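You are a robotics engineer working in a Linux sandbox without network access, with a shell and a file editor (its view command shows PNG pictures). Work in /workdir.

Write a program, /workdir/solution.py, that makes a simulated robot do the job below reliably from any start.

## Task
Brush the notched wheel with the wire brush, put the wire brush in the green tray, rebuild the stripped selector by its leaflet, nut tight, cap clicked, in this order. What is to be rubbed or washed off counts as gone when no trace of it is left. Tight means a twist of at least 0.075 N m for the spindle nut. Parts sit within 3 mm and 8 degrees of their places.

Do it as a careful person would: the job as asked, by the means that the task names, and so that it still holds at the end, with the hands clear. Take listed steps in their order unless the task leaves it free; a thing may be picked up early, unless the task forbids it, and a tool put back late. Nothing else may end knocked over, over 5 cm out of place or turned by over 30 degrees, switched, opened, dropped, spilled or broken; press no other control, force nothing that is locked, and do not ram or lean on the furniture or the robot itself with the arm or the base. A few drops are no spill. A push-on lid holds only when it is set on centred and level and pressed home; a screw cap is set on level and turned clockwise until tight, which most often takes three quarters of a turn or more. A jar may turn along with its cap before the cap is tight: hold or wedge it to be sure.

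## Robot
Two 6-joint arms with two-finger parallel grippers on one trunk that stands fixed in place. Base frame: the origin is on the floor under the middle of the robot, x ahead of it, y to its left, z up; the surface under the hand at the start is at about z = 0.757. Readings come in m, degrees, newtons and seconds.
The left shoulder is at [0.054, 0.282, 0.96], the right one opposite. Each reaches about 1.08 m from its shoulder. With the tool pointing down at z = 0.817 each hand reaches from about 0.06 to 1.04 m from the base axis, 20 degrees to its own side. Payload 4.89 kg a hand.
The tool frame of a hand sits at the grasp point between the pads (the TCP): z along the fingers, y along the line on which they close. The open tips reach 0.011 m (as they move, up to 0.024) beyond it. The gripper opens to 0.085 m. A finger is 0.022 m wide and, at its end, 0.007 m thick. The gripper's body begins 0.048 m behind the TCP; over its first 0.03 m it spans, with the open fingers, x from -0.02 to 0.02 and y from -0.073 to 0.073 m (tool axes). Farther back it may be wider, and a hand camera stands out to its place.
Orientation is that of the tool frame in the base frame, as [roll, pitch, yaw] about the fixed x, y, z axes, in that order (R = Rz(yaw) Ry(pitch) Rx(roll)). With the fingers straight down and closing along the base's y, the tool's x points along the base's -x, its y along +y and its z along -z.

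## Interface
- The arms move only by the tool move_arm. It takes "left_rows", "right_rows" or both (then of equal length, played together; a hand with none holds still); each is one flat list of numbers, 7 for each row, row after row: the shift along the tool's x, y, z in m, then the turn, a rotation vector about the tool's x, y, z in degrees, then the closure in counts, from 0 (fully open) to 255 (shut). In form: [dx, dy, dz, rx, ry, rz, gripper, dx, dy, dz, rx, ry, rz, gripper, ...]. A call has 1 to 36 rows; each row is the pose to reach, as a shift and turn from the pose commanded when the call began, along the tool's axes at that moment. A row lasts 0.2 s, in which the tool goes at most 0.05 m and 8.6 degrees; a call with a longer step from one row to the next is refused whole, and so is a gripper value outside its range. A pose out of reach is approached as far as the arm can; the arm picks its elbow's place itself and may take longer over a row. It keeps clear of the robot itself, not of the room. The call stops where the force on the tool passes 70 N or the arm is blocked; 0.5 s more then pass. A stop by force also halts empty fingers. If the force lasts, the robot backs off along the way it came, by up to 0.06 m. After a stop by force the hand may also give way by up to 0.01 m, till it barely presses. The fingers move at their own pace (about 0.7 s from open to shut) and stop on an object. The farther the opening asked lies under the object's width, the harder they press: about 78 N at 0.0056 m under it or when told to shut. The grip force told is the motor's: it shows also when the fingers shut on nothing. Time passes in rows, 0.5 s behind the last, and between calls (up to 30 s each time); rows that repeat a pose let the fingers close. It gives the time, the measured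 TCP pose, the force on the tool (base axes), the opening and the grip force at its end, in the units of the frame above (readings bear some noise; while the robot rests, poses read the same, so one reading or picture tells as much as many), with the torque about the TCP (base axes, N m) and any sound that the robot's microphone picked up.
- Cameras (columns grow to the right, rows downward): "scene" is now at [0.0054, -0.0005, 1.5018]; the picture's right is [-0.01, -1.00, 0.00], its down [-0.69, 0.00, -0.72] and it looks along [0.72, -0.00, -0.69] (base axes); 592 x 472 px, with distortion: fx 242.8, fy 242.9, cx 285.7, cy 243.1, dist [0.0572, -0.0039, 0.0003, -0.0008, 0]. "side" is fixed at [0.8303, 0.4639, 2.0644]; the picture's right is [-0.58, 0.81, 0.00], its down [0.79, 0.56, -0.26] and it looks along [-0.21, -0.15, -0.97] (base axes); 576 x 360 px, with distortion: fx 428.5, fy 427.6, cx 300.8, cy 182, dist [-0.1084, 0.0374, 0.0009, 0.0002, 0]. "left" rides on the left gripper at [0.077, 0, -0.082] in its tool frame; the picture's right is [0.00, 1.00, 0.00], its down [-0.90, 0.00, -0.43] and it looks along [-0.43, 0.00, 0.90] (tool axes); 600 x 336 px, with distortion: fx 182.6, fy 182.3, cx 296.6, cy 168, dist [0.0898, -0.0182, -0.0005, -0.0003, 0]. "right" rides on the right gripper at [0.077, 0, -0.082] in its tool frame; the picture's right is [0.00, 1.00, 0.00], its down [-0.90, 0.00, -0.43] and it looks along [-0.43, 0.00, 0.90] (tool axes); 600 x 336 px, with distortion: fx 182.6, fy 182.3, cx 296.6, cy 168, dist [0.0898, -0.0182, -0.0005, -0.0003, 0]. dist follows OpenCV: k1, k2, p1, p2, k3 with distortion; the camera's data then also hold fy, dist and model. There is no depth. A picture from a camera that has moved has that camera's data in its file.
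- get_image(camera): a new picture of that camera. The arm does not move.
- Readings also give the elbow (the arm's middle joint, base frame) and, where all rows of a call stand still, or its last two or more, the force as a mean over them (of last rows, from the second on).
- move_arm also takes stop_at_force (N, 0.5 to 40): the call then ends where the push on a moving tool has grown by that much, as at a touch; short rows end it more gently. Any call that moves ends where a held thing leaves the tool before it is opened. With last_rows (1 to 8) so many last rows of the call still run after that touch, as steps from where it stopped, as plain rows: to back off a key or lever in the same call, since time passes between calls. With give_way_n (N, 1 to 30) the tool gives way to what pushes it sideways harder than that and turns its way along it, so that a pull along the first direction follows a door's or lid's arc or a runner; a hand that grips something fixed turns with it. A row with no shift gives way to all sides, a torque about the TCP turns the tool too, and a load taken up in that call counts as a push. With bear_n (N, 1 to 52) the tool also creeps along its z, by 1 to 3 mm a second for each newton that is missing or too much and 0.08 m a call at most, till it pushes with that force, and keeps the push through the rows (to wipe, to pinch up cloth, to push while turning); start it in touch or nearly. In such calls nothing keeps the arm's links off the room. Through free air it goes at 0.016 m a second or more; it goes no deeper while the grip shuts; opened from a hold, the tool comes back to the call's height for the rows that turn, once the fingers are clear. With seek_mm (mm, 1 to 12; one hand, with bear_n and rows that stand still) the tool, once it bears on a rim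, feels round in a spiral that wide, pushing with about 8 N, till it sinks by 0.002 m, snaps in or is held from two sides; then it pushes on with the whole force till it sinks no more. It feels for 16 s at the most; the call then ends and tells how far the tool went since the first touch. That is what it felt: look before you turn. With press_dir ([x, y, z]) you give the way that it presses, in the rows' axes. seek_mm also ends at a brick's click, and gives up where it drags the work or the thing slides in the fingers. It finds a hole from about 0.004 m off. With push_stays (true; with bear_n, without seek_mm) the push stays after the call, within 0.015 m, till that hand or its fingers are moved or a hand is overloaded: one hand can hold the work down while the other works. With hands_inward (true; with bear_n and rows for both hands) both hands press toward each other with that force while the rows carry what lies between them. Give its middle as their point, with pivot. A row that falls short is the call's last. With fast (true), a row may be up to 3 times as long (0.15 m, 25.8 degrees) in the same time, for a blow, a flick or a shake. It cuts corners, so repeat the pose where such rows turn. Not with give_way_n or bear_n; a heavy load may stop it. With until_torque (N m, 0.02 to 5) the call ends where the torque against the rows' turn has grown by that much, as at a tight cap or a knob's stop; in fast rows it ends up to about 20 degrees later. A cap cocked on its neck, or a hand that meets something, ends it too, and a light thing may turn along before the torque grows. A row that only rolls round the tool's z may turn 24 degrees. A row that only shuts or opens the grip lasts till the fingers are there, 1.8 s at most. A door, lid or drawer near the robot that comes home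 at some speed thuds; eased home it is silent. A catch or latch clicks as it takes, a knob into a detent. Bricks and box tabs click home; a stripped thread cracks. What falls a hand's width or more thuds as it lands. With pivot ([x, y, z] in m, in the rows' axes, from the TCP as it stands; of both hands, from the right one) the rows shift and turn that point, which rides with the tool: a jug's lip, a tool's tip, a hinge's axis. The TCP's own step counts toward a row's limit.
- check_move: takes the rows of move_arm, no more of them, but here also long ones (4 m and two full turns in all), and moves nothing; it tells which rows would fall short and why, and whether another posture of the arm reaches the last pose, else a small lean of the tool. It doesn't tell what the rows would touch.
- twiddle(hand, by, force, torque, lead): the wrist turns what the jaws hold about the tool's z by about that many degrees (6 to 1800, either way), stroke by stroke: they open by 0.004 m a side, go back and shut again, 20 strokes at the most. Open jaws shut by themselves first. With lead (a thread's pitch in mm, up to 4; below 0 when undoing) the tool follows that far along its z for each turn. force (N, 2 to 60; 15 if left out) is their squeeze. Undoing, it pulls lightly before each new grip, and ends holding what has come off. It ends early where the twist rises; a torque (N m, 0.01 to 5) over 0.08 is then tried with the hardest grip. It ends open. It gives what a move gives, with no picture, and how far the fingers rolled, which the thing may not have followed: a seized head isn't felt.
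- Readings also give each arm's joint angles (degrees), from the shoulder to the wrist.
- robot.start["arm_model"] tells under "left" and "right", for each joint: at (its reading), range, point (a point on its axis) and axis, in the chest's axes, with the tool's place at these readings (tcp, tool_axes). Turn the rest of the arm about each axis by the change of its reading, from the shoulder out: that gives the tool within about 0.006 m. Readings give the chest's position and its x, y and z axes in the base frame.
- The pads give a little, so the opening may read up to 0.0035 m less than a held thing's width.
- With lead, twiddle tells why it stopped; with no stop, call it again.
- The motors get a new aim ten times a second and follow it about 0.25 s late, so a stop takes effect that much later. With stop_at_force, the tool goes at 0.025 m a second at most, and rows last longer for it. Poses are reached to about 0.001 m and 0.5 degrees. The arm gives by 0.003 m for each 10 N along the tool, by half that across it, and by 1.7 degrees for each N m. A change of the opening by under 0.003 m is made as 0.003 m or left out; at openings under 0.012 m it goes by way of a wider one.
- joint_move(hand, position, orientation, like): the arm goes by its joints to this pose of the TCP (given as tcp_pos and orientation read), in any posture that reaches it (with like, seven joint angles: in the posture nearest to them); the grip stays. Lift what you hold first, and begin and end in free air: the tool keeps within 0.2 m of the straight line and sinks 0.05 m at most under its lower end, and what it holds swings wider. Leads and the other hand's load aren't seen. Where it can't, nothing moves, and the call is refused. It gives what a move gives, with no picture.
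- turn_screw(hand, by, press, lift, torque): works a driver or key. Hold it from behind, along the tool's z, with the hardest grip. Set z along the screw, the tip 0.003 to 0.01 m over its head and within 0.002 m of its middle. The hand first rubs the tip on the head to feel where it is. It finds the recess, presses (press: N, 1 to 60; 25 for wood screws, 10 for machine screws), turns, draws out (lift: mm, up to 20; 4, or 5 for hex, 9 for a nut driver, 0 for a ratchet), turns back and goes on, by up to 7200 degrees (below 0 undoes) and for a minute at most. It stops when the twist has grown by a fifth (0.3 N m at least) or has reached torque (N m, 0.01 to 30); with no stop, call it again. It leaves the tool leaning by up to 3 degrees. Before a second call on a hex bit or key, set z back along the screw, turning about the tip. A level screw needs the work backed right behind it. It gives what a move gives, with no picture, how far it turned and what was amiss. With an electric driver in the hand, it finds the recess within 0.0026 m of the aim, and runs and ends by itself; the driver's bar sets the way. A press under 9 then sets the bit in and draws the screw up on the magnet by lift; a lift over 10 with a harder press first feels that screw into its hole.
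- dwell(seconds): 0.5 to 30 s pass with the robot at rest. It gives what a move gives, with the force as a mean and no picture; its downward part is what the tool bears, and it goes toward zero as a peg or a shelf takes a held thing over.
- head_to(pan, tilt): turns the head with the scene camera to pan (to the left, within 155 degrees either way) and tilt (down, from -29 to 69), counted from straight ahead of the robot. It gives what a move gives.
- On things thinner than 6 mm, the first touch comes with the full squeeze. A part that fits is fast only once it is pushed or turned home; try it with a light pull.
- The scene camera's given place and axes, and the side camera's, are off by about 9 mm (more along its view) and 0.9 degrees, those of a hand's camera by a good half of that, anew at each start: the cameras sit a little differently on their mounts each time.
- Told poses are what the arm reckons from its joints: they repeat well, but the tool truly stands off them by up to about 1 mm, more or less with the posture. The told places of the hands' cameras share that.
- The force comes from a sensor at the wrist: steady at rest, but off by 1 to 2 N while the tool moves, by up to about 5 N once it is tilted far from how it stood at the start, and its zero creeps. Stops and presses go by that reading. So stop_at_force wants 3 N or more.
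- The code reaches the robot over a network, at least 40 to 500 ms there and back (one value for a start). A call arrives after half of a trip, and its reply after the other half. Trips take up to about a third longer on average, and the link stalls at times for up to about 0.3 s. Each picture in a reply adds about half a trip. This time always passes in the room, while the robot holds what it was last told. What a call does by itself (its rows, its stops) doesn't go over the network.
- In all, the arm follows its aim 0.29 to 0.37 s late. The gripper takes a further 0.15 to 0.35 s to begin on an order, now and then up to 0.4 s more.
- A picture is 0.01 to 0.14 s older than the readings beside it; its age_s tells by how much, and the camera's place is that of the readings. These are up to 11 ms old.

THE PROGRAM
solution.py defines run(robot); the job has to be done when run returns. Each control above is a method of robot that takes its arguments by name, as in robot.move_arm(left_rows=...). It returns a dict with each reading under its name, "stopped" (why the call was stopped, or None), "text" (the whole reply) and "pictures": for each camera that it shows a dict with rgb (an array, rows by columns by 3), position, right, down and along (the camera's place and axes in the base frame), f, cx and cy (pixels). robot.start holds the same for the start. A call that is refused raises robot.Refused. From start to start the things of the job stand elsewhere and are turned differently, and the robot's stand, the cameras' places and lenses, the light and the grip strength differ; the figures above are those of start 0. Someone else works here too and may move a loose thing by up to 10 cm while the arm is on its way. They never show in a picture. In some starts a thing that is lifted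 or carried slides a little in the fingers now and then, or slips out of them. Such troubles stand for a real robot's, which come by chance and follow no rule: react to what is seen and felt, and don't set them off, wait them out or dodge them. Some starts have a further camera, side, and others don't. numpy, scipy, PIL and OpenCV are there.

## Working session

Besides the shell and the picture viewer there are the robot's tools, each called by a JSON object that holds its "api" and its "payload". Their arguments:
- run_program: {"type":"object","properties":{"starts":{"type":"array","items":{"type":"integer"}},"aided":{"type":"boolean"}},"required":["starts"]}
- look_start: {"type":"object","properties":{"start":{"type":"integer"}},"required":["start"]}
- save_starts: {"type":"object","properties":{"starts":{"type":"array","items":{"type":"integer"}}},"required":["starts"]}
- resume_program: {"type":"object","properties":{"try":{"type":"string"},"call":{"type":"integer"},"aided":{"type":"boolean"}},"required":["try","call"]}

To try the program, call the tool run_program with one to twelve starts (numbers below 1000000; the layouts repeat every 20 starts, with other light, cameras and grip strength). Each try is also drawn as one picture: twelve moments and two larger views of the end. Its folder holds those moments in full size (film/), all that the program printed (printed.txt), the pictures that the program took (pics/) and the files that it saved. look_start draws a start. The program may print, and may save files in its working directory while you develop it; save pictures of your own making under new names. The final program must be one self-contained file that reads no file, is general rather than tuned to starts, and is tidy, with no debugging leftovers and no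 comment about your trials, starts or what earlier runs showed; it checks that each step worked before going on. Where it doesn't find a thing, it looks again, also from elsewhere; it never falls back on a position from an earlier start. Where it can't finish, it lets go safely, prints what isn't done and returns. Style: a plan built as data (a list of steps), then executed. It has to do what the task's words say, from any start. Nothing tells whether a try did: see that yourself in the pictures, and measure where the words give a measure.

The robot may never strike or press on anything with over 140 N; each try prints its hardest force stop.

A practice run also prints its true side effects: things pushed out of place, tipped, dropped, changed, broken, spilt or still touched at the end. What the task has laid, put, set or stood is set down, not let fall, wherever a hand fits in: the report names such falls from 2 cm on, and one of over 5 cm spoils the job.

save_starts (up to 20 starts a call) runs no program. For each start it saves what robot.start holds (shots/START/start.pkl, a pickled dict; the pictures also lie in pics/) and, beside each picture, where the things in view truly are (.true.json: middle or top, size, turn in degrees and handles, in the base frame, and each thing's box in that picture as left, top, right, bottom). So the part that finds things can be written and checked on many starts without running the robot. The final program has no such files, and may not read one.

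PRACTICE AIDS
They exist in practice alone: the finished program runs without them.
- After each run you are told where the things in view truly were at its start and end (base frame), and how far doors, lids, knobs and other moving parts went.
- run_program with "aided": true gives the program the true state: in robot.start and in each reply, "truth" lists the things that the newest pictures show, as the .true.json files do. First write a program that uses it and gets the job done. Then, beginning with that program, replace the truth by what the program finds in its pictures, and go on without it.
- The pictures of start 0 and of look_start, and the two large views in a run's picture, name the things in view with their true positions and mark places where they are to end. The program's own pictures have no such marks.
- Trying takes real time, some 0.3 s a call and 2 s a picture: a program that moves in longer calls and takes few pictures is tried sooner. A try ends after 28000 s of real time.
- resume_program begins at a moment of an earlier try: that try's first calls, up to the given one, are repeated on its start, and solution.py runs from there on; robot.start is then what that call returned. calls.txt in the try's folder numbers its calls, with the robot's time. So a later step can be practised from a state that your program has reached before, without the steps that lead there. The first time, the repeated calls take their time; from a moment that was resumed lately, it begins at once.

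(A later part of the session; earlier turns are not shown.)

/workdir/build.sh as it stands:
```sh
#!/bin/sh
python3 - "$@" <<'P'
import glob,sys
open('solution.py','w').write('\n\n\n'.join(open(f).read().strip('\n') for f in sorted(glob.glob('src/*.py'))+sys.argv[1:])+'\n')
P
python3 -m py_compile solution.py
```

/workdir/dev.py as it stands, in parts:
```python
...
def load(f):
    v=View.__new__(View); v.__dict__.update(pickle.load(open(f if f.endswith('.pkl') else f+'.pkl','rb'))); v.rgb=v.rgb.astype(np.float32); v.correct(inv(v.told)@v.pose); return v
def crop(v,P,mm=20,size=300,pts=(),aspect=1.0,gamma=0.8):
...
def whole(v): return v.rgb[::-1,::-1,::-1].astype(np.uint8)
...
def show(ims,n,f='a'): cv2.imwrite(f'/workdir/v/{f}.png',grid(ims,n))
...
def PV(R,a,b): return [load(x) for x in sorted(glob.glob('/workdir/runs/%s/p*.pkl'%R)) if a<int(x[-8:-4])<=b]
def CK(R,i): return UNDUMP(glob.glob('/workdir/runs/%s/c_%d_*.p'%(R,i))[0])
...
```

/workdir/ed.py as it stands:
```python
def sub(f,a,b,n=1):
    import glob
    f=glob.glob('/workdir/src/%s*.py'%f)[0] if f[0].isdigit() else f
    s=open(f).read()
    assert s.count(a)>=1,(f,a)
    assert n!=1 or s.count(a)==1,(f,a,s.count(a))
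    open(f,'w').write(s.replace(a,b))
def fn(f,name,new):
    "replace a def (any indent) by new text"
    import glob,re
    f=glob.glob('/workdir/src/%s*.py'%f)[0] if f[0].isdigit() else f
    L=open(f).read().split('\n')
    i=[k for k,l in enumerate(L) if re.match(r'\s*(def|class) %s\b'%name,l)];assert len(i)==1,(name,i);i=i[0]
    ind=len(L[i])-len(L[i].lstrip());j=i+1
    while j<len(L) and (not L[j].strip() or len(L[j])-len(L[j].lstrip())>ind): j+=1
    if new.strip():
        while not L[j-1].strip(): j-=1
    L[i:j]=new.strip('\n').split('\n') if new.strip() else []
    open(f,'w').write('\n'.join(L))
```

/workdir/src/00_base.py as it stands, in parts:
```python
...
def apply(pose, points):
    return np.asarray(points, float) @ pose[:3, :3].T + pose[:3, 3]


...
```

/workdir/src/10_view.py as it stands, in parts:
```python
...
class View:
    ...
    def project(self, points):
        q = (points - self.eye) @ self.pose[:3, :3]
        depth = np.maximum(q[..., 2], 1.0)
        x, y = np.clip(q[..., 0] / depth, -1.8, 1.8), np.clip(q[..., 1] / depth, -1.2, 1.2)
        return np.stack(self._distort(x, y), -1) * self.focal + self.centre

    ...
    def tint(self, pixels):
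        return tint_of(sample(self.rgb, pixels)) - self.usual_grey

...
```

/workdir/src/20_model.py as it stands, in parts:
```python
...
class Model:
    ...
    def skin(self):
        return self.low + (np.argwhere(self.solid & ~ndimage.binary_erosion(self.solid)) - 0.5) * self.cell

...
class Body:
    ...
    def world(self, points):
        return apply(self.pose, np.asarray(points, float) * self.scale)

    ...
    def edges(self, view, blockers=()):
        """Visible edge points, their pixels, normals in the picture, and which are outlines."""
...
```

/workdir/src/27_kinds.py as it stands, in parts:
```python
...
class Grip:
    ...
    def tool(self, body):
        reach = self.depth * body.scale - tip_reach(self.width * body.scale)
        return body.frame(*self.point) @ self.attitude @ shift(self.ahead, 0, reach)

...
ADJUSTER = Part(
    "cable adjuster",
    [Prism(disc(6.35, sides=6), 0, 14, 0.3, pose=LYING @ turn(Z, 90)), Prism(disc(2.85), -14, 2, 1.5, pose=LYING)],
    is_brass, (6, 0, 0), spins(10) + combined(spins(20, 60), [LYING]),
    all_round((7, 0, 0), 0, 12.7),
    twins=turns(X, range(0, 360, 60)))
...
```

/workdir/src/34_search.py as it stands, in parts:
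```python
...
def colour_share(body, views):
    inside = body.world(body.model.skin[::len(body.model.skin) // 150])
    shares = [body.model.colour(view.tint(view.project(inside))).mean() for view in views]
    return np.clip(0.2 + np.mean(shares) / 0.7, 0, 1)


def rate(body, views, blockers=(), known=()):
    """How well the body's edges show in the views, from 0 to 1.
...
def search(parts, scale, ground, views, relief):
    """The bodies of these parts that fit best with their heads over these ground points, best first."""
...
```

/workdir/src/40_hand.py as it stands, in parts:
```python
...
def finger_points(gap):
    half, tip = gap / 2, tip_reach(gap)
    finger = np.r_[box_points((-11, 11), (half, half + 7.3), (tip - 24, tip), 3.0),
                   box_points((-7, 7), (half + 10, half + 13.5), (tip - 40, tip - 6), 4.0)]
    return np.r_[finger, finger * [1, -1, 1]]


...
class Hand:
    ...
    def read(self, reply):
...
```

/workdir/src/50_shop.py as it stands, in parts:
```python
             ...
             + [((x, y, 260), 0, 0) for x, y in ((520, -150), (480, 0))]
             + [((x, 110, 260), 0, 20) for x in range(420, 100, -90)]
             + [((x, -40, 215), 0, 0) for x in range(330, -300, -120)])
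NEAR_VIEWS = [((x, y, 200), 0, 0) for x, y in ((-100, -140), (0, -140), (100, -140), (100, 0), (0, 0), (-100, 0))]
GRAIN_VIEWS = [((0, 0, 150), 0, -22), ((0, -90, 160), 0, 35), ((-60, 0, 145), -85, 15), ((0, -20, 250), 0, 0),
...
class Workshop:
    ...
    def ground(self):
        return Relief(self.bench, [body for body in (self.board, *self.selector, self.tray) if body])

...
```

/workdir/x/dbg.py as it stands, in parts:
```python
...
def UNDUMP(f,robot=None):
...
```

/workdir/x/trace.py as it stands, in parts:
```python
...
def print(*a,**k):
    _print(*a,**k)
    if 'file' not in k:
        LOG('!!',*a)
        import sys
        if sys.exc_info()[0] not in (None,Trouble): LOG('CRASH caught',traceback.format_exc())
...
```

```bash
cd /workdir; ./sm 037; grep -h " > " runs/037_*/log.txt | sed 's/^[^>]*> //; s/[0-9.]\+/N/g' | sort | uniq -c | sort -rn | cut -c1-220 | head -20; grep -h "force \[" runs/037_start63/log.txt | cut -c1-150 | head -30
```

```text
== runs/037_start60
279 dirty [-35.6, -17.8, 0, 17.8, 35.6];314 dirty [];866 ALL DONE;877 END 507 MB [];
h-88 whee 1,0,75 y0 | arm 0,-21,35 y0 | spin 0,1,58 y-2 | spri -44,27,69 y-97 | leve -44,15,75 y2 t2 | shoe 0,-48,39 y178 | adju 62,31,70 y90 t93 | adju 63,9,70 y89 t93 | nut 0,1,88 y-111 | cap -44,26,90 y111
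== runs/037_start62
249 dirty [-35.6, -17.8, 0, 17.8, 35.6];285 dirty [];883 ALL DONE;894 END 476 MB [];
h-97 whee 1,1,75 y-1 | arm 1,-21,35 y0 t1 | spin 1,1,58 y0 | spri -44,26,69 y144 | leve -43,15,75 y0 t4 | shoe 1,-47,39 y179 t1 | adju 63,32,70 y88 t93 | adju 64,10,70 y89 t94 | nut 1,1,88 y154 | cap -44,26,90 y152
== runs/037_start63
332 dirty [-35.6, -17.8, 0, 17.8, 35.6];367 dirty [];1062 ALL DONE;1073 END 507 MB [];
h-90 whee 0,-1,74 y-1 | arm -1,-22,35 y-2 | spin 0,-1,58 y-1 | spri -44,26,69 y70 | leve -43,14,75 y1 t3 | shoe -2,-48,39 y-180 | adju 62,9,70 y88 t93 | adju 64,31,70 y89 t95 | nut 0,-1,88 y168 | cap -44,26,90 y-85
== runs/037_start65
278 dirty [-35.6, -17.8, 0, 17.8, 35.6];313 dirty [];431 feel_round [1.1 0.2 27.1] y-0;946 ALL DONE;957 END 486 MB [];
h-102 whee 1,1,74 y-1 | arm 1,-20,35 y2 | spin 0,2,57 y-1 | spri -44,26,68 y-102 | leve -43,16,74 y2 t2 | shoe 1,-47,39 y5 | adju 63,32,69 y88 t94 | adju 62,9,69 y87 t93 | nut 0,1,87 y-44 | cap -44,28,90 y60
== runs/037_start66
243 dirty [-35.6, -17.8, 0, 17.8, 35.6];278 dirty [];848 ALL DONE;859 END 493 MB [];
h-94 whee 1,1,74 y0 | arm -1,-21,34 y-1 | spin 0,1,58 y-1 | spri -44,27,68 y46 | leve -44,14,75 y2 t2 | shoe -1,-48,39 y-2 | adju 62,32,69 y89 t94 | adju 63,10,69 y89 t93 | nut 0,1,87 y158 | cap -44,27,89 y37
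== runs/037_start67
238 dirty [-35.6, -17.8, 0, 17.8, 35.6];273 dirty [];539 !! put on the spring: the lever spring slipped from the fingers;705 feel_round [-43.9 26.5 85.5] y90;900 ALL DONE;911 END 520 MB [];
h-97 whee 1,0,75 y-1 | arm 1,-22,35 y0 | spin 0,1,58 y-3 | spri -43,27,68 y-172 | leve -43,14,75 y2 t2 | shoe 1,-48,39 y177 | adju 63,32,69 y88 t93 | adju 65,10,69 y89 t94 | nut 0,1,87 y-25 | cap -43,27,89 y-4
    109 move_arm stopped in row N (right hand): TOUCH
     73 move_arm stopped in row N (left hand): TOUCH
     14 twiddle fingers rolled: N | strokes: N
      9 move_arm stopped in row N (left hand): the torque grew by the amount asked
      6 twiddle fingers rolled: N | strokes: N | stopped: the twist at the wrist rose to the torque asked for
      6 move_arm heard: snap
      1 move_arm the right tool went since the first touch: [-N, -N, -N] | stopped in row N (right hand): it sank and bears again, or is held from two sides
      1 move_arm the left tool went since the first touch: [N, N, -N] | stopped in row N (left hand): it sank and bears again, or is held from two sides
      1 move_arm stopped in row N (right hand): the torque grew by the amount asked
      1 move_arm stopped in row N (right hand): the held thing left the tool
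[598|1198|c153]    force [-0.2  0.6  0.4] [-0.08  0.02  0.11] z 871.6
[749|1462|c199]    force [-0.9 -1.6 -1.5] [ 0.2  -0.11 -0.02] z 864.8
[819|1549|c205]    force [-2.2  0.1  9.7] [-0.02  0.02 -0.02] z 879.9
```

```bash
cd /workdir && cat > moved.py <<'E'
import glob,pickle,sys,numpy as np
K={'wire brush','notched wheel','shift arm','selector spindle','lever spring','detent lever','brass shoe','cable adjuster','spindle nut','black pivot cap'}
for d in sorted(glob.glob('/workdir/runs/%s*'%sys.argv[1])):
    seen={};o=[]
    for f in sorted(glob.glob(d+'/p*.pkl')):
        T=[t for t in pickle.load(open(f,'rb')).get('truth') or [] if 'centre' in t and 'size' in t and t['name'] not in K]
        for t in T:
            k=(t['name'],tuple(t['size']));c=np.array(t['centre'])*1000;L=seen.setdefault(t['name'],[])
            if L:
                dd=[np.linalg.norm(c-x) for x in L];i=int(np.argmin(dd))
                if dd[i]<1.5: continue
                if dd[i]<105 and sum(u['name']==t['name'] for u in T)==1: o.append('%s %s %.0f'%(f[-8:-4],t['name'],dd[i]))
            L.append(c)
    print(d[-11:],'; '.join(o))
E
python3 moved.py 037; python3 moved.py 035
```

```text
037_start60 
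037_start62 
037_start63 0262 gear selector 9
037_start65 
037_start66 
037_start67 
035_start40 
035_start41 
035_start43 
035_start48 
035_start54 
035_start56 
```

```bash
cd /workdir && ./lg 037_start63 200 335 | cut -c1-170; cat > /tmp/t.py <<'E'
exec(open('/workdir/dev.py').read())
vs=PV('037_start63',240,275)
for v in vs:
    print(v.id,v.hand,v.tool[:3,3].round(),v.tool[:3,2].round(1),[(t['name'],t['centre'],t['yaw']) for t in v.truth or [] if t['name'] in('gear selector','wire brush') and 'size' in t])
E
python3 /tmp/t.py
```

```text
205 search spring L0.22 [235.7 -229.9 -3.1] y93 t93
226 search spring L0.23 [230. 60.7 -2.9] y-179 t85
234 search nut L0.40 [169.5 59.4 -3.2] y-178 t89 | cap 0.38 t90
265 search cap L0.24 [-267.2 62.5 -2.7] y-162 t91 | spring 0.24 t90
266 STEP 2 brush the notched wheel
276 confirm wheel L1.84 [122.9 3.4 15.6] y180 t0
286 confirm brush L1.60 [290.6 196.7 4.3] y107 t0
286 plan_move to brush L1.60 [465.3 -222.5 4.3] y150 t0 tool tilt 15
286 pick right w 18 ah 0.0 open 25 cost 26 tilt 15
291 gap 15.6 of 17.0
294 touch [490.8 -234. -8.8] y150 gap 15.6 F [-0.1 0.6 -1.4] Tz -0.03
305 confirm brush L1.70 [464.8 -221.3 4.3] y150 t0
305 pick right w 18 ah 0.0 open 25 cost 17 tilt 0
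310 gap 17.3 of 17.0
321 confirm wheel L1.84 [123.1 3.4 15.6] y180 t0
321 pick left w 22 ah 0.0 open 29 cost 29 tilt 0
327 gap 20.7 of 20.8
332 dirty [-35.6, -17.8, 0, 17.8, 35.6]
333 hold [-0.39 0. 0. ] [0. 0. 0.]
241 right [801. -46. 813.] [ 0.4  0.1 -0.9] [('wire brush', [0.929, -0.037, 0.771], 17.0)]
243 right [859. -91. 814.] [ 0.3  0.1 -0.9] [('wire brush', [0.929, -0.037, 0.771], 17.0)]
245 right [844. -32. 812.] [ 0.  0. -1.] [('wire brush', [0.929, -0.037, 0.771], 17.0)]
249 left [592. 180. 817.] [ 0.3 -0.1 -0.9] [('wire brush', [0.929, -0.037, 0.771], 17.0)]
251 left [531. 131. 815.] [ 0.4 -0.1 -0.9] [('wire brush', [0.929, -0.037, 0.771], 17.0)]
253 left [551.  58. 817.] [ 0.3 -0.1 -0.9] [('wire brush', [0.929, -0.037, 0.771], 17.0)]
255 left [576. 116. 815.] [ 0.  0. -1.] [('wire brush', [0.929, -0.037, 0.771], 17.0)]
258 left [760. 582. 816.] [ 0.2  0.3 -0.9] [('wire brush', [0.929, -0.037, 0.771], 17.0), ('gear selector', [0.963, 0.466, 0.785], -70.0)]
260 left [803. 497. 825.] [ 0.2  0.4 -0.9] [('wire brush', [0.929, -0.037, 0.771], 17.0), ('gear selector', [0.963, 0.466, 0.785], -70.0)]
262 left [897. 507. 818.] [ 0.2  0.3 -0.9] [('wire brush', [0.929, -0.037, 0.771], 17.0), ('gear selector', [0.972, 0.467, 0.785], -74.0)]
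265 left [835. 556. 815.] [ 0.  0. -1.] [('wire brush', [0.929, -0.037, 0.771], 17.0), ('gear selector', [0.971, 0.467, 0.785], -74.0)]
269 left [805. 205. 844.] [ 0.3 -0.1 -0.9] [('wire brush', [0.929, -0.037, 0.771], 17.0), ('gear selector', [0.971, 0.467, 0.785], -74.0)]
272 left [730. 136. 873.] [ 0.4 -0.1 -0.9] [('wire brush', [0.929, -0.037, 0.771], 17.0)]
274 left [767.  38. 843.] [ 0.3 -0.1 -0.9] [('wire brush', [0.929, -0.037, 0.771], 17.0)]
```

```bash
cd /workdir && ./lg 037_start63 90 205 | cut -c1-130; cat > /tmp/t.py <<'E'
exec(open('/workdir/dev.py').read())
shop=CK('037_start63',2)
vs=PV('037_start63',257,265)
print([t for t in vs[0].truth if 'selector' in t['name'] and t['name'] not in('selector housing','selector parts board','selector spindle') or 'roller' in t['name']])
relief=shop.relief()
z=relief.z[650:950,1300:1700]-shop.bench
im=cv2.applyColorMap(np.clip(z*2.5,0,255).astype(np.uint8),cv2.COLORMAP_JET)
print(z[100:220:10,100:240:10].round())
for v in vs:
  for p in apply(v.tool,finger_points(85))[::9]: cv2.circle(im,(int(p[1]+1000-1300),int(p[0]-150-650)),1,(255,255,255),-1)
  print(apply(v.tool,finger_points(85))[:,2].min()-shop.bench)
show([cv2.resize(im[::-1,::-1],None,fx=1,fy=1)]+[whole(v) for v in vs[:3]],2)
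E
python3 /tmp/t.py
```

```text
95 along brush L1.39 [291. 196.8 5. ] y108 t2
95 along brush L0.03 [128.3 -133.5 12. ] y0 t7
95 along brush L0.22 [-0.4 137.1 71.5] y-106 t0
95 along brush L0.20 [331. -117.3 7. ] y-172 t86
105 along brush L1.61 [290.6 196.7 5.6] y108 t1
113 search adjuster L1.48 [255.9 -94.9 5.6] y0 t2 | shoe 0.61 t90
125 search adjuster L0.21 [195.1 -94.7 4.8] y1 t3 | arm 0.05 t90
134 search shoe L1.77 [-5.3 -101.8 6.1] y180 t1 | shoe 1.22 t90
144 search nut L1.37 [-80.2 -61.4 5.3] y99 t1 | cap 0.62 t0
152 search arm L1.66 [-109. -147.9 4.3] y-84 t31 | arm 1.03 t90
160 search cap L1.67 [-166.4 -41.7 5.5] y88 t1 | spring 1.16 t0 | cap 0.83 t90
168 search spring L1.13 [-195.8 64.7 -1.1] y98 t3 | cap 0.76 t0 | spring 0.62 t90
177 search lever L1.53 [14.4 -153.2 -0.1] y-71 t168 | cap 1.11 t0 | lever 0.83 t0
196 search wheel L1.78 [123.2 3.3 17.3] y-180 t0
205 search spring L0.22 [235.7 -229.9 -3.1] y93 t93
[{'name': 'lever roller', 'centre': [0.948, 0.503, 0.807], 'moves': 'turns', 'axis': [0.0, 0.0, 1.0], 'pivot': [0.948, 0.503, 0.806], 'now': 0.2, 'shut_open': [0.0, 360.0]}, {'name': 'roller lever', 'centre': [0.961, 0.511, 0.81], 'moves': 'turns', 'axis': [0.0, 0.0, -1.0], 'pivot': [0.968, 0.513, 0.806], 'now': 0.0, 'shut_open': [0.0, 18.0]}, {'name': 'selector wheel', 'centre': [0.958, 0.465, 0.803], 'handles': [[0.961, 0.467, 0.807]], 'moves': 'turns', 'axis': [0.0, 0.0, 1.0], 'pivot': [0.961, 0.467, 0.806], 'now': -0.0, 'shut_open': [-36.0, 36.0]}, {'name': 'gear selector', 'centre': [0.963, 0.466, 0.785], 'size': [0.119, 0.07, 0.056], 'yaw': -70.0, 'tilt': 0, 'foot_top_z': [0.757, 0.813]}, {'name': 'gear selector leaflet', 'centre': [0.773, 0.871, 0.887], 'size': [0.411, 0.188, 0.259], 'yaw': -96.0, 'tilt': 0, 'foot_top_z': [0.757, 1.017]}]
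[[-0. -0. -0. -0. -0. -0. -0. -0. -0. -0. -0. -0. -0. -0.]
 [-0. -0. -0. -0. -0. -0. -0. -0. -0. -0. -0. -0. -0. -0.]
 [-0. -0. -0. -0. -0. -0. -0. -0. -0. -0. -0. -0. -0. -0.]
 [-0. -0. -0. -0. -0. -0. -0. -0. -0. -0. -0. -0. -0. -0.]
 [-0. -0. -0. -0. -0. -0. -0. -0. -0. -0. -0. -0. -0. -0.]
 [-0. -0. -0. -0. -0. -0. -0. -0. -0. -0. -0. -0. -0. -0.]
 [-0. -0. -0. -0. -0. -0. -0. -0. -0. -0. -0. -0. -0. -0.]
 [-0. -0. -0. -0. -0. -0. -0. -0. -0. -0. -0. -0. -0. -0.]
 [-0. -0. -0. -0. -0. -0. -0. -0. -0. -0. -0. -0. -0. -0.]
 [-0. -0. -0. -0. -0. -0. -0. -0. -0. -0. -0. -0. -0. -0.]
 [-0. -0. -0. -0. -0. -0. -0. -0. -0. -0. -0. -0. -0. -0.]
 [-0. -0. -0. -0. -0. -0. -0. -0. -0. -0. -0. -0. -0. -0.]]
44.90899107708276
53.2686395262358
46.41122597731089
46.91927597885183
```

View /workdir/v/a.png

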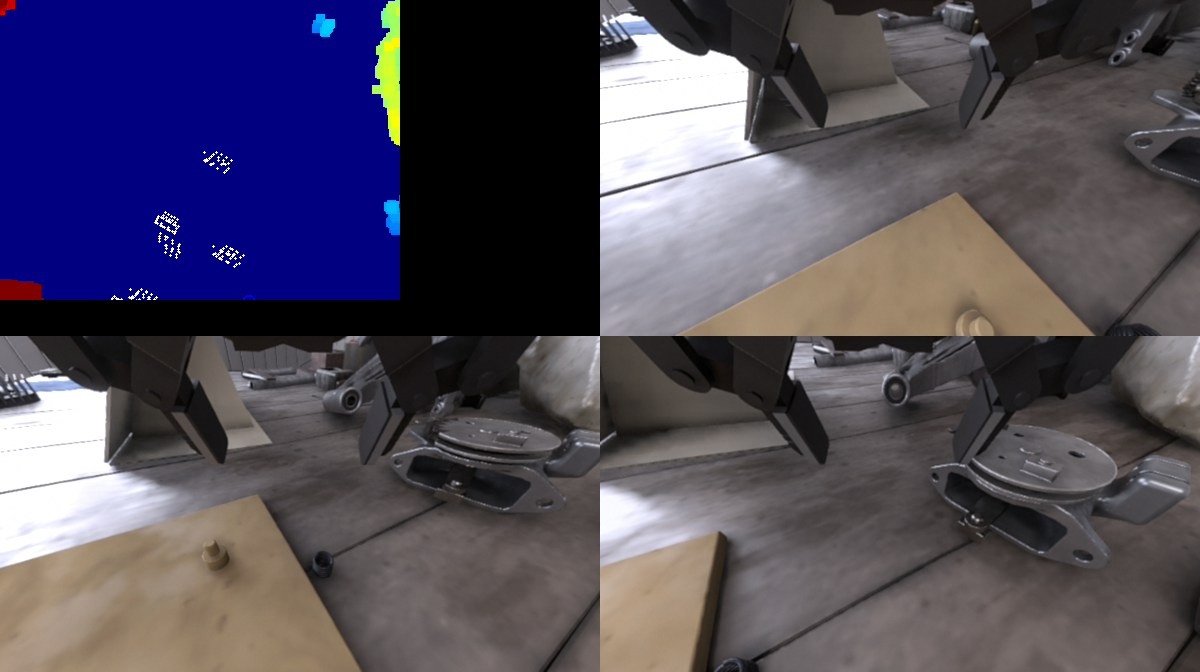

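```bash
cd /workdir && ./st 037_start63 15 16 | cut -c1-130 | grep -v touch; cat > /tmp/t.py <<'E'
exec(open('/workdir/dev.py').read())
d=UNDUMP('runs/037_start63/s0125.p');shop=d['shop'];vs=d['views'];g=shop.ground()
b=search([ADJUSTER],shop.scale,d['ground'],vs,g)[0]
print(b.likeness,rate(b,vs),colour_share(b,vs),[rate(b,[v]) for v in vs])
for v in vs: print(np.median(v.tint(v.project(b.world(b.model.skin[::50]))),axis=0),v.usual_grey)
show([crop(v,b.middle,45,400,[b.edges(v)[0][::3]]) for v in vs],4)
E
python3 /tmp/t.py
```

```text
870 STEP 15 plug in the back cable adjuster
879 confirm adjuster L1.56 [255.7 -95.5 4.7] y0 t0
888 housing moved [-0.03 -1.5 ] -0.15
888 pick right w 12.7 ah 6.5 open 20 cost 54 tilt 0
893 gap 12.0 of 12.0
899 hold [-0.31 0. 0. ] [0. 0. -0.]
916 SEAT adjuster L0.65 [-0.1 -0.1 -1.5] [-9. 3. -2.] [-1.3 -2. ]
917 STEP 16 plug in the front cable adjuster
939 search nut L0.34 [-50.4 156.5 -1.3] y-106 t88
951 search cap L0.50 [-2.2 129. -0.2] y88 t88
1009 search adjuster L1.42 [227.5 -14.1 6.6] y-26 t2
1017 confirm adjuster L1.53 [227.9 -13.5 4.7] y-25 t0
1027 pick right w 12.7 ah 6.5 open 20 cost 54 tilt 0
1032 gap 12.0 of 12.0
1038 hold [-0.59]
1052 SEAT adjuster L1.50 [0.5 -0.3 -1. ] [-8. 1. -2.] [-1.1 -0.2]
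1053 STEP 17 see that the wheel still stands straight
0.2066448851900167 0.1439256578027717 0.47960526315789476 [np.float64(0.5011306151947638), np.float64(0.007608055481665187), np.float64(0.00422528596605892), np.float64(0.012644421958219222)]
[-0.15  0.77  0.12] [ 4.71  0.03 -0.04]
[0.06 0.33 0.07] [ 4.89  0.01 -0.04]
[-0.07  0.31  0.07] [ 4.96  0.01 -0.04]
[0.14 0.32 0.07] [ 4.78  0.02 -0.04]
```

View /workdir/v/a.png

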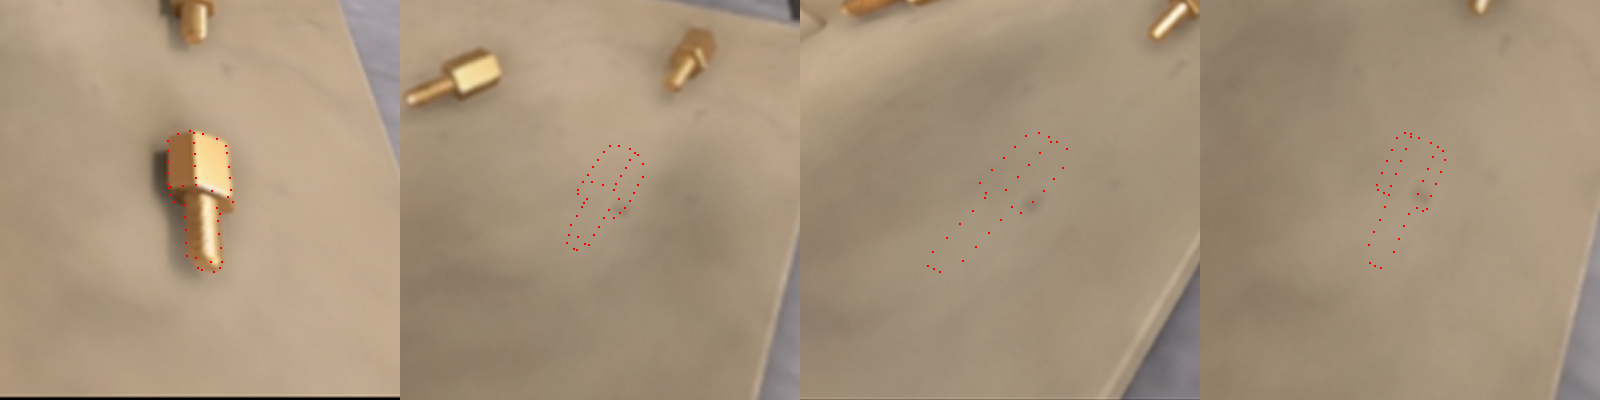

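```bash
cd /workdir && cat > /tmp/e.py <<'E'
from ed import *
sub('50',"""             + [((x, 110, 260), 0, 20) for x in range(420, 100, -90)]
             + [((x, -40, 215), 0, 0) for x in range(330, -300, -120)])
""","""             + [((x, 110, 260), 0, 20) for x in range(420, -301, -90)]
             + [((x, -40, 215), 0, 0) for x in range(-270, 331, 120)])
""")
E
PYTHONPATH=. python3 /tmp/e.py; ./build.sh x/dbg.py x/trace.py; echo '{"cap":300,"from":"038_*"}' > cfg.json; rm -f runs/0[0-2]*/p*.pkl.tmp
```

```text
(no output)
```

{"api": "run_program", "payload": {"starts": [69,70,71,72,73,83], "aided": true}}

```text
start 69: the program ran to its end; ended at 1710 s after 993 calls; force stops 0; side effects: none; picture: runs/038_start69/film.png
truly, at the start (base frame, m): wire brush middle [0.824, -0.085, 0.767], turned -175.0 degrees; notched wheel middle [0.697, 0.069, 0.77], turned 161.0 degrees; green tray top [0.539, -0.298, 0.757], turned -104.0 degrees; shift arm middle [0.63, 0.364, 0.77], turned -28.0 degrees; selector spindle middle [0.639, -0.004, 0.792], turned -94.0 degrees; lever spring middle [0.7, 0.364, 0.768], turned 2.0 degrees; detent lever middle [0.722, 0.488, 0.758], turned 140.0 degrees; brass shoe middle [0.63, 0.477, 0.766], turned -53.0 degrees; cable adjuster middle [0.536, 0.008, 0.767], turned -4.0 degrees; cable adjuster middle [0.532, -0.053, 0.767], turned -4.0 degrees; spindle nut middle [0.642, 0.299, 0.766], turned 154.0 degrees; black pivot cap middle [0.558, 0.335, 0.766], turned 76.0 degrees; roller lever middle [0.89, 0.431, 0.803], turned to 0.0 degrees (shut 0.0, open 18.0); selector wheel middle [0.884, 0.388, 0.797], turned to 0.0 degrees (shut -36.0, open 36.0); selector housing middle [0.645, 0.194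, 0.804], turned -94.0 degrees; gear selector middle [0.889, 0.389, 0.779], turned -74.0 degrees
truly, at the end (base frame, m): wire brush middle [0.537, -0.295, 0.771], turned -104.0 degrees; notched wheel middle [0.643, 0.193, 0.831], turned -95.0 degrees; green tray top [0.539, -0.298, 0.757], turned -104.0 degrees; shift arm middle [0.623, 0.196, 0.794], turned -96.0 degrees; selector spindle middle [0.644, 0.194, 0.816], turned -95.0 degrees; lever spring middle [0.671, 0.233, 0.826], turned 54.0 degrees; detent lever middle [0.66, 0.234, 0.831], turned -96.0 degrees; brass shoe middle [0.599, 0.199, 0.798], turned -95.0 degrees; cable adjuster middle [0.668, 0.133, 0.827], turned -7.0 degrees; cable adjuster middle [0.648, 0.135, 0.827], turned -7.0 degrees; spindle nut middle [0.644, 0.194, 0.844], turned -124.0 degrees; black pivot cap middle [0.671, 0.234, 0.846], turned 73.0 degrees; piston middle [0.461, -0.514, 0.782], turned -64.0 degrees; stator plate middle [0.44, -0.598, 0.763], turned 96.0 degrees; degreaser spray trigger middle [0.795, -0.714, 0.978], turned to -0.0 degrees (shut 0.0, open 20.0); parts wash pan middle [0.585, -0.744, 0.791], turned -94.0 degrees
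truly, parts that move: roller lever turns from 0 (shut) to 18 (open) degrees: 0 at the start, 0 to 0 on the way, 0 at the end; selector wheel turns from -36 (shut) to 36 (open) degrees: 0 at the start, 0 to 0 on the way, 0 at the end; degreaser spray trigger turns from 0 (shut) to 20 (open) degrees: -0 at the start, -0 to -0 on the way, -0 at the end; lever roller turns from 0 (shut) to 360 (open) degrees: 0 at the start, 0 to 0 on the way, 0 at the end

start 70: the program ran to its end; ended at 1958 s after 1034 calls; force stops 0; side effects: none; picture: runs/038_start70/film.png
truly, at the start (base frame, m): wire brush middle [0.991, -0.273, 0.782], turned 165.0 degrees; notched wheel middle [0.835, -0.07, 0.791], turned 170.0 degrees; green tray top [0.752, -0.44, 0.771], turned -74.0 degrees; shift arm middle [0.781, -0.239, 0.786], turned -81.0 degrees; selector spindle middle [0.802, -0.132, 0.808], turned -93.0 degrees; lever spring middle [0.716, -0.039, 0.783], turned -133.0 degrees; detent lever middle [0.766, 0.355, 0.782], turned -116.0 degrees; brass shoe middle [0.708, 0.025, 0.781], turned -93.0 degrees; cable adjuster middle [0.695, -0.122, 0.782], turned -3.0 degrees; cable adjuster middle [0.692, -0.185, 0.782], turned -3.0 degrees; spindle nut middle [0.81, 0.206, 0.781], turned 5.0 degrees; black pivot cap middle [0.844, 0.267, 0.781], turned -169.0 degrees; selector parts board middle [0.758, 0.064, 0.781], turned -93.0 degrees; selector housing middle [0.803, 0.072, 0.82], turned -93.0 degrees
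truly, at the end (base frame, m): wire brush middle [0.753, -0.442, 0.786], turned 106.0 degrees; notched wheel middle [0.802, 0.072, 0.849], turned -94.0 degrees; green tray top [0.752, -0.44, 0.771], turned -74.0 degrees; shift arm middle [0.781, 0.074, 0.81], turned -94.0 degrees; selector spindle middle [0.802, 0.072, 0.832], turned -94.0 degrees; lever spring middle [0.83, 0.114, 0.843], turned -51.0 degrees; detent lever middle [0.819, 0.114, 0.849], turned -91.0 degrees; brass shoe middle [0.755, 0.076, 0.814], turned -92.0 degrees; cable adjuster middle [0.829, 0.01, 0.844], turned -4.0 degrees; cable adjuster middle [0.808, 0.011, 0.844], turned -4.0 degrees; spindle nut middle [0.802, 0.072, 0.861], turned 33.0 degrees; black pivot cap middle [0.83, 0.114, 0.863], turned -179.0 degrees; piston middle [0.631, -0.64, 0.798], turned -63.0 degrees
truly, parts that move: roller lever turns from 0 (shut) to 18 (open) degrees: 0 at the start, 0 to 0 on the way, 0 at the end; selector wheel turns from -36 (shut) to 36 (open) degrees: 0 at the start, 0 to 0 on the way, 0 at the end; lever roller turns from 0 (shut) to 360 (open) degrees: 0.1 at the start, 0.1 to 0.1 on the way, 0.1 at the end; degreaser spray trigger turns from 0 (shut) to 20 (open) degrees: -0 at the start, -0 to -0 on the way, -0 at the end
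plug in the back cable adjuster: the cable adjuster does not go home
plug in the front cable adjuster: the cable adjuster does not go home

start 71: the program ran to its end; ended at 1521 s after 915 calls; force stops 0; side effects: none; picture: runs/038_start71/film.png
truly, at the start (base frame, m): wire brush middle [0.947, -0.146, 0.766], turned 80.0 degrees; notched wheel middle [0.702, -0.008, 0.773], turned -25.0 degrees; green tray top [0.757, -0.387, 0.756], turned -70.0 degrees; shift arm middle [0.618, 0.164, 0.769], turned 39.0 degrees; selector spindle middle [0.771, -0.062, 0.791], turned -85.0 degrees; lever spring middle [0.752, 0.252, 0.767], turned -100.0 degrees; detent lever middle [0.664, 0.101, 0.766], turned 43.0 degrees; brass shoe middle [0.678, 0.057, 0.765], turned 56.0 degrees; cable adjuster middle [0.67, -0.065, 0.766], turned 5.0 degrees; cable adjuster middle [0.675, -0.125, 0.766], turned 5.0 degrees; spindle nut middle [0.657, 0.272, 0.765], turned 162.0 degrees; black pivot cap middle [0.728, 0.395, 0.765], turned -144.0 degrees; selector housing middle [0.747, 0.131, 0.802], turned -85.0 degrees; green tray middle [0.757, -0.387, 0.759], turned -70.0 degrees; selector parts board middle [0.706, 0.118, 0.765], turned -85.0 degrees; piston middle [0.674, -0.597, 0.783], turned -55.0 degrees
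truly, at the end (base frame, m): wire brush middle [0.757, -0.391, 0.77], turned -69.0 degrees; notched wheel middle [0.746, 0.13, 0.829], turned -85.0 degrees; green tray top [0.757, -0.387, 0.756], turned -70.0 degrees; shift arm middle [0.726, 0.129, 0.792], turned -85.0 degrees; selector spindle middle [0.746, 0.131, 0.814], turned -86.0 degrees; lever spring middle [0.767, 0.173, 0.824], turned -45.0 degrees; detent lever middle [0.756, 0.172, 0.829], turned -84.0 degrees; brass shoe middle [0.702, 0.127, 0.797], turned 91.0 degrees; cable adjuster middle [0.78, 0.075, 0.825], turned 3.0 degrees; cable adjuster middle [0.759, 0.071, 0.824], turned 4.0 degrees; spindle nut middle [0.746, 0.13, 0.841], turned 129.0 degrees; black pivot cap middle [0.767, 0.173, 0.843], turned -156.0 degrees; piston middle [0.674, -0.597, 0.783], turned -55.0 degrees
truly, parts that move: roller lever turns from 0 (shut) to 18 (open) degrees: 0.1 at the start, 0.1 to 0.1 on the way, 0.1 at the end; selector wheel turns from -36 (shut) to 36 (open) degrees: 0 at the start, 0 to 0 on the way, 0 at the end; lever roller turns from 0 (shut) to 360 (open) degrees: 0.2 at the start, 0.2 to 0.2 on the way, 0.2 at the end

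start 72: the program ran to its end; ended at 1973 s after 876 calls; force stops 0; side effects: none; picture: runs/038_start72/film.png
truly, at the start (base frame, m): wire brush middle [0.939, 0.046, 0.78], turned 173.0 degrees; notched wheel middle [0.664, 0.175, 0.791], turned 101.0 degrees; green tray top [0.648, -0.229, 0.77], turned -76.0 degrees; shift arm middle [0.665, 0.409, 0.784], turned 13.0 degrees; selector spindle middle [0.684, 0.104, 0.805], turned -79.0 degrees; lever spring middle [0.553, 0.115, 0.781], turned -15.0 degrees; detent lever middle [0.553, 0.456, 0.78], turned -141.0 degrees; brass shoe middle [0.514, 0.31, 0.78], turned -168.0 degrees; cable adjuster middle [0.583, 0.09, 0.78], turned 11.0 degrees; cable adjuster middle [0.594, 0.031, 0.78], turned 11.0 degrees; spindle nut middle [0.541, 0.405, 0.779], turned 128.0 degrees; black pivot cap middle [0.582, 0.514, 0.78], turned 47.0 degrees; green tray middle [0.648, -0.229, 0.773], turned -76.0 degrees; selector housing middle [0.641, 0.293, 0.817], turned -79.0 degrees; selector parts board middle [0.6, 0.276, 0.78], turned -79.0 degrees; selector wheel middle [0.823, 0.541, 0.816], turned to 0.0 degrees (shut -36.0, open 36.0)
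truly, at the end (base frame, m): wire brush middle [0.648, -0.23, 0.784], turned -76.0 degrees; notched wheel middle [0.641, 0.293, 0.844], turned -80.0 degrees; green tray top [0.648, -0.229, 0.77], turned -76.0 degrees; shift arm middle [0.621, 0.29, 0.807], turned -81.0 degrees; selector spindle middle [0.64, 0.293, 0.828], turned -80.0 degrees; lever spring middle [0.657, 0.338, 0.838], turned 66.0 degrees; detent lever middle [0.646, 0.336, 0.844], turned -82.0 degrees; brass shoe middle [0.596, 0.286, 0.811], turned -79.0 degrees; cable adjuster middle [0.679, 0.242, 0.839], turned 8.0 degrees; cable adjuster middle [0.659, 0.238, 0.839], turned 8.0 degrees; spindle nut middle [0.64, 0.293, 0.856], turned 39.0 degrees; black pivot cap middle [0.657, 0.338, 0.858], turned 30.0 degrees; piston middle [0.642, -0.438, 0.798], turned -49.0 degrees; stator plate middle [0.642, -0.525, 0.778], turned -69.0 degrees
truly, parts that move: selector wheel turns from -36 (shut) to 36 (open) degrees: 0 at the start, 0 to 0 on the way, 0 at the end; roller lever turns from 0 (shut) to 18 (open) degrees: 0.1 at the start, 0.1 to 0.1 on the way, 0.1 at the end; degreaser spray trigger turns from 0 (shut) to 20 (open) degrees: -0 at the start, -0 to -0 on the way, -0 at the end; lever roller turns from 0 (shut) to 360 (open) degrees: 0.2 at the start, 0.2 to 0.2 on the way, 0.2 at the end

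start 73: the program ran to its end; ended at 1659 s after 922 calls; force stops 0; side effects: none; picture: runs/038_start73/film.png
truly, at the start (base frame, m): wire brush middle [0.793, -0.252, 0.784], turned 71.0 degrees; notched wheel middle [0.605, -0.07, 0.794], turned 84.0 degrees; green tray top [0.573, -0.44, 0.773], turned -75.0 degrees; shift arm middle [0.572, -0.19, 0.787], turned 111.0 degrees; selector spindle middle [0.627, -0.15, 0.809], turned -91.0 degrees; lever spring middle [0.543, -0.003, 0.784], turned 97.0 degrees; detent lever middle [0.471, 0.179, 0.775], turned -33.0 degrees; brass shoe middle [0.572, 0.156, 0.783], turned 15.0 degrees; cable adjuster middle [0.523, -0.143, 0.783], turned -1.0 degrees; cable adjuster middle [0.522, -0.205, 0.783], turned -1.0 degrees; spindle nut middle [0.606, 0.169, 0.783], turned -83.0 degrees; black pivot cap middle [0.52, 0.222, 0.783], turned -140.0 degrees; selector housing middle [0.623, 0.05, 0.821], turned -91.0 degrees; green tray middle [0.573, -0.44, 0.776], turned -75.0 degrees; selector parts board middle [0.579, 0.041, 0.783], turned -91.0 degrees; piston middle [0.474, -0.667, 0.799], turned -61.0 degrees
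truly, at the end (base frame, m): wire brush middle [0.575, -0.442, 0.788], turned -75.0 degrees; notched wheel middle [0.622, 0.049, 0.849], turned -92.0 degrees; green tray top [0.573, -0.44, 0.774], turned -75.0 degrees; shift arm middle [0.602, 0.051, 0.811], turned -93.0 degrees; selector spindle middle [0.622, 0.049, 0.833], turned -93.0 degrees; lever spring middle [0.648, 0.091, 0.843], turned 129.0 degrees; detent lever middle [0.637, 0.091, 0.849], turned -90.0 degrees; brass shoe middle [0.576, 0.052, 0.815], turned 87.0 degrees; cable adjuster middle [0.65, -0.01, 0.844], turned -2.0 degrees; cable adjuster middle [0.629, -0.01, 0.844], turned -2.0 degrees; spindle nut middle [0.622, 0.049, 0.862], turned -91.0 degrees; black pivot cap middle [0.648, 0.091, 0.863], turned -130.0 degrees; gear selector leaflet middle [0.622, 0.663, 0.904], turned -104.0 degrees; piston middle [0.474, -0.667, 0.799], turned -61.0 degrees; green tray middle [0.573, -0.44, 0.776], turned -75.0 degrees; stator plate middle [0.457, -0.751, 0.779], turned -81.0 degrees
truly, parts that move: roller lever turns from 0 (shut) to 18 (open) degrees: 0.1 at the start, 0.1 to 0.1 on the way, 0.1 at the end; selector wheel turns from -36 (shut) to 36 (open) degrees: 0 at the start, 0 to 0 on the way, 0 at the end; lever roller turns from 0 (shut) to 360 (open) degrees: 0.2 at the start, 0.2 to 0.2 on the way, 0.2 at the end; degreaser spray trigger turns from 0 (shut) to 20 (open) degrees: -0 at the start, -0 to -0 on the way, -0 at the end
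brush the notched wheel: the notched wheel slipped from the fingers

start 83: the program ran to its end; ended at 2520 s after 1278 calls; force stops 0; side effects: none; picture: runs/038_start83/film.png
truly, at the start (base frame, m): wire brush middle [0.929, -0.037, 0.771], turned 17.0 degrees; notched wheel middle [0.735, 0.131, 0.782], turned 90.0 degrees; green tray top [0.693, -0.242, 0.761], turned -77.0 degrees; shift arm middle [0.584, 0.363, 0.77], turned -176.0 degrees; selector spindle middle [0.742, 0.055, 0.797], turned -90.0 degrees; lever spring middle [0.797, 0.45, 0.764], turned -85.0 degrees; detent lever middle [0.578, 0.242, 0.765], turned -166.0 degrees; brass shoe middle [0.63, 0.26, 0.771], turned 89.0 degrees; cable adjuster middle [0.638, 0.06, 0.771], turned 0.0 degrees; cable adjuster middle [0.637, -0.001, 0.771], turned 0.0 degrees; spindle nut middle [0.671, 0.335, 0.77], turned 129.0 degrees; black pivot cap middle [0.691, 0.421, 0.771], turned -155.0 degrees; selector housing middle [0.734, 0.254, 0.809], turned -90.0 degrees; selector parts board middle [0.69, 0.245, 0.771], turned -90.0 degrees; green tray middle [0.693, -0.242, 0.764], turned -77.0 degrees; piston middle [0.599, -0.465, 0.787], turned -60.0 degrees
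truly, at the end (base frame, m): wire brush middle [0.693, -0.242, 0.775], turned 104.0 degrees; notched wheel middle [0.732, 0.254, 0.836], turned -91.0 degrees; green tray top [0.693, -0.243, 0.761], turned -77.0 degrees; shift arm middle [0.712, 0.255, 0.799], turned -90.0 degrees; selector spindle middle [0.732, 0.255, 0.821], turned -91.0 degrees; lever spring middle [0.757, 0.296, 0.831], turned -28.0 degrees; detent lever middle [0.746, 0.295, 0.837], turned -88.0 degrees; brass shoe middle [0.686, 0.255, 0.803], turned 88.0 degrees; cable adjuster middle [0.762, 0.195, 0.832], turned -1.0 degrees; cable adjuster middle [0.741, 0.195, 0.832], turned -2.0 degrees; spindle nut middle [0.732, 0.254, 0.849], turned 86.0 degrees; black pivot cap middle [0.757, 0.296, 0.851], turned -171.0 degrees; piston middle [0.599, -0.465, 0.787], turned -60.0 degrees; stator plate middle [0.584, -0.55, 0.767], turned -80.0 degrees; grease tin lid middle [0.518, -0.795, 0.805], turned -90.0 degrees
truly, parts that move: roller lever turns from 0 (shut) to 18 (open) degrees: 0 at the start, 0 to 0 on the way, 0 at the end; selector wheel turns from -36 (shut) to 36 (open) degrees: 0 at the start, 0 to 0 on the way, 0 at the end; degreaser spray trigger turns from 0 (shut) to 20 (open) degrees: -0 at the start, -0 to -0 on the way, -0 at the end; lever roller turns from 0 (shut) to 360 (open) degrees: 0 at the start, 0 to 0 on the way, 0 at the end
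brush the notched wheel: the wire brush slipped from the fingers
plug in the back cable adjuster: the cable adjuster does not go home
```

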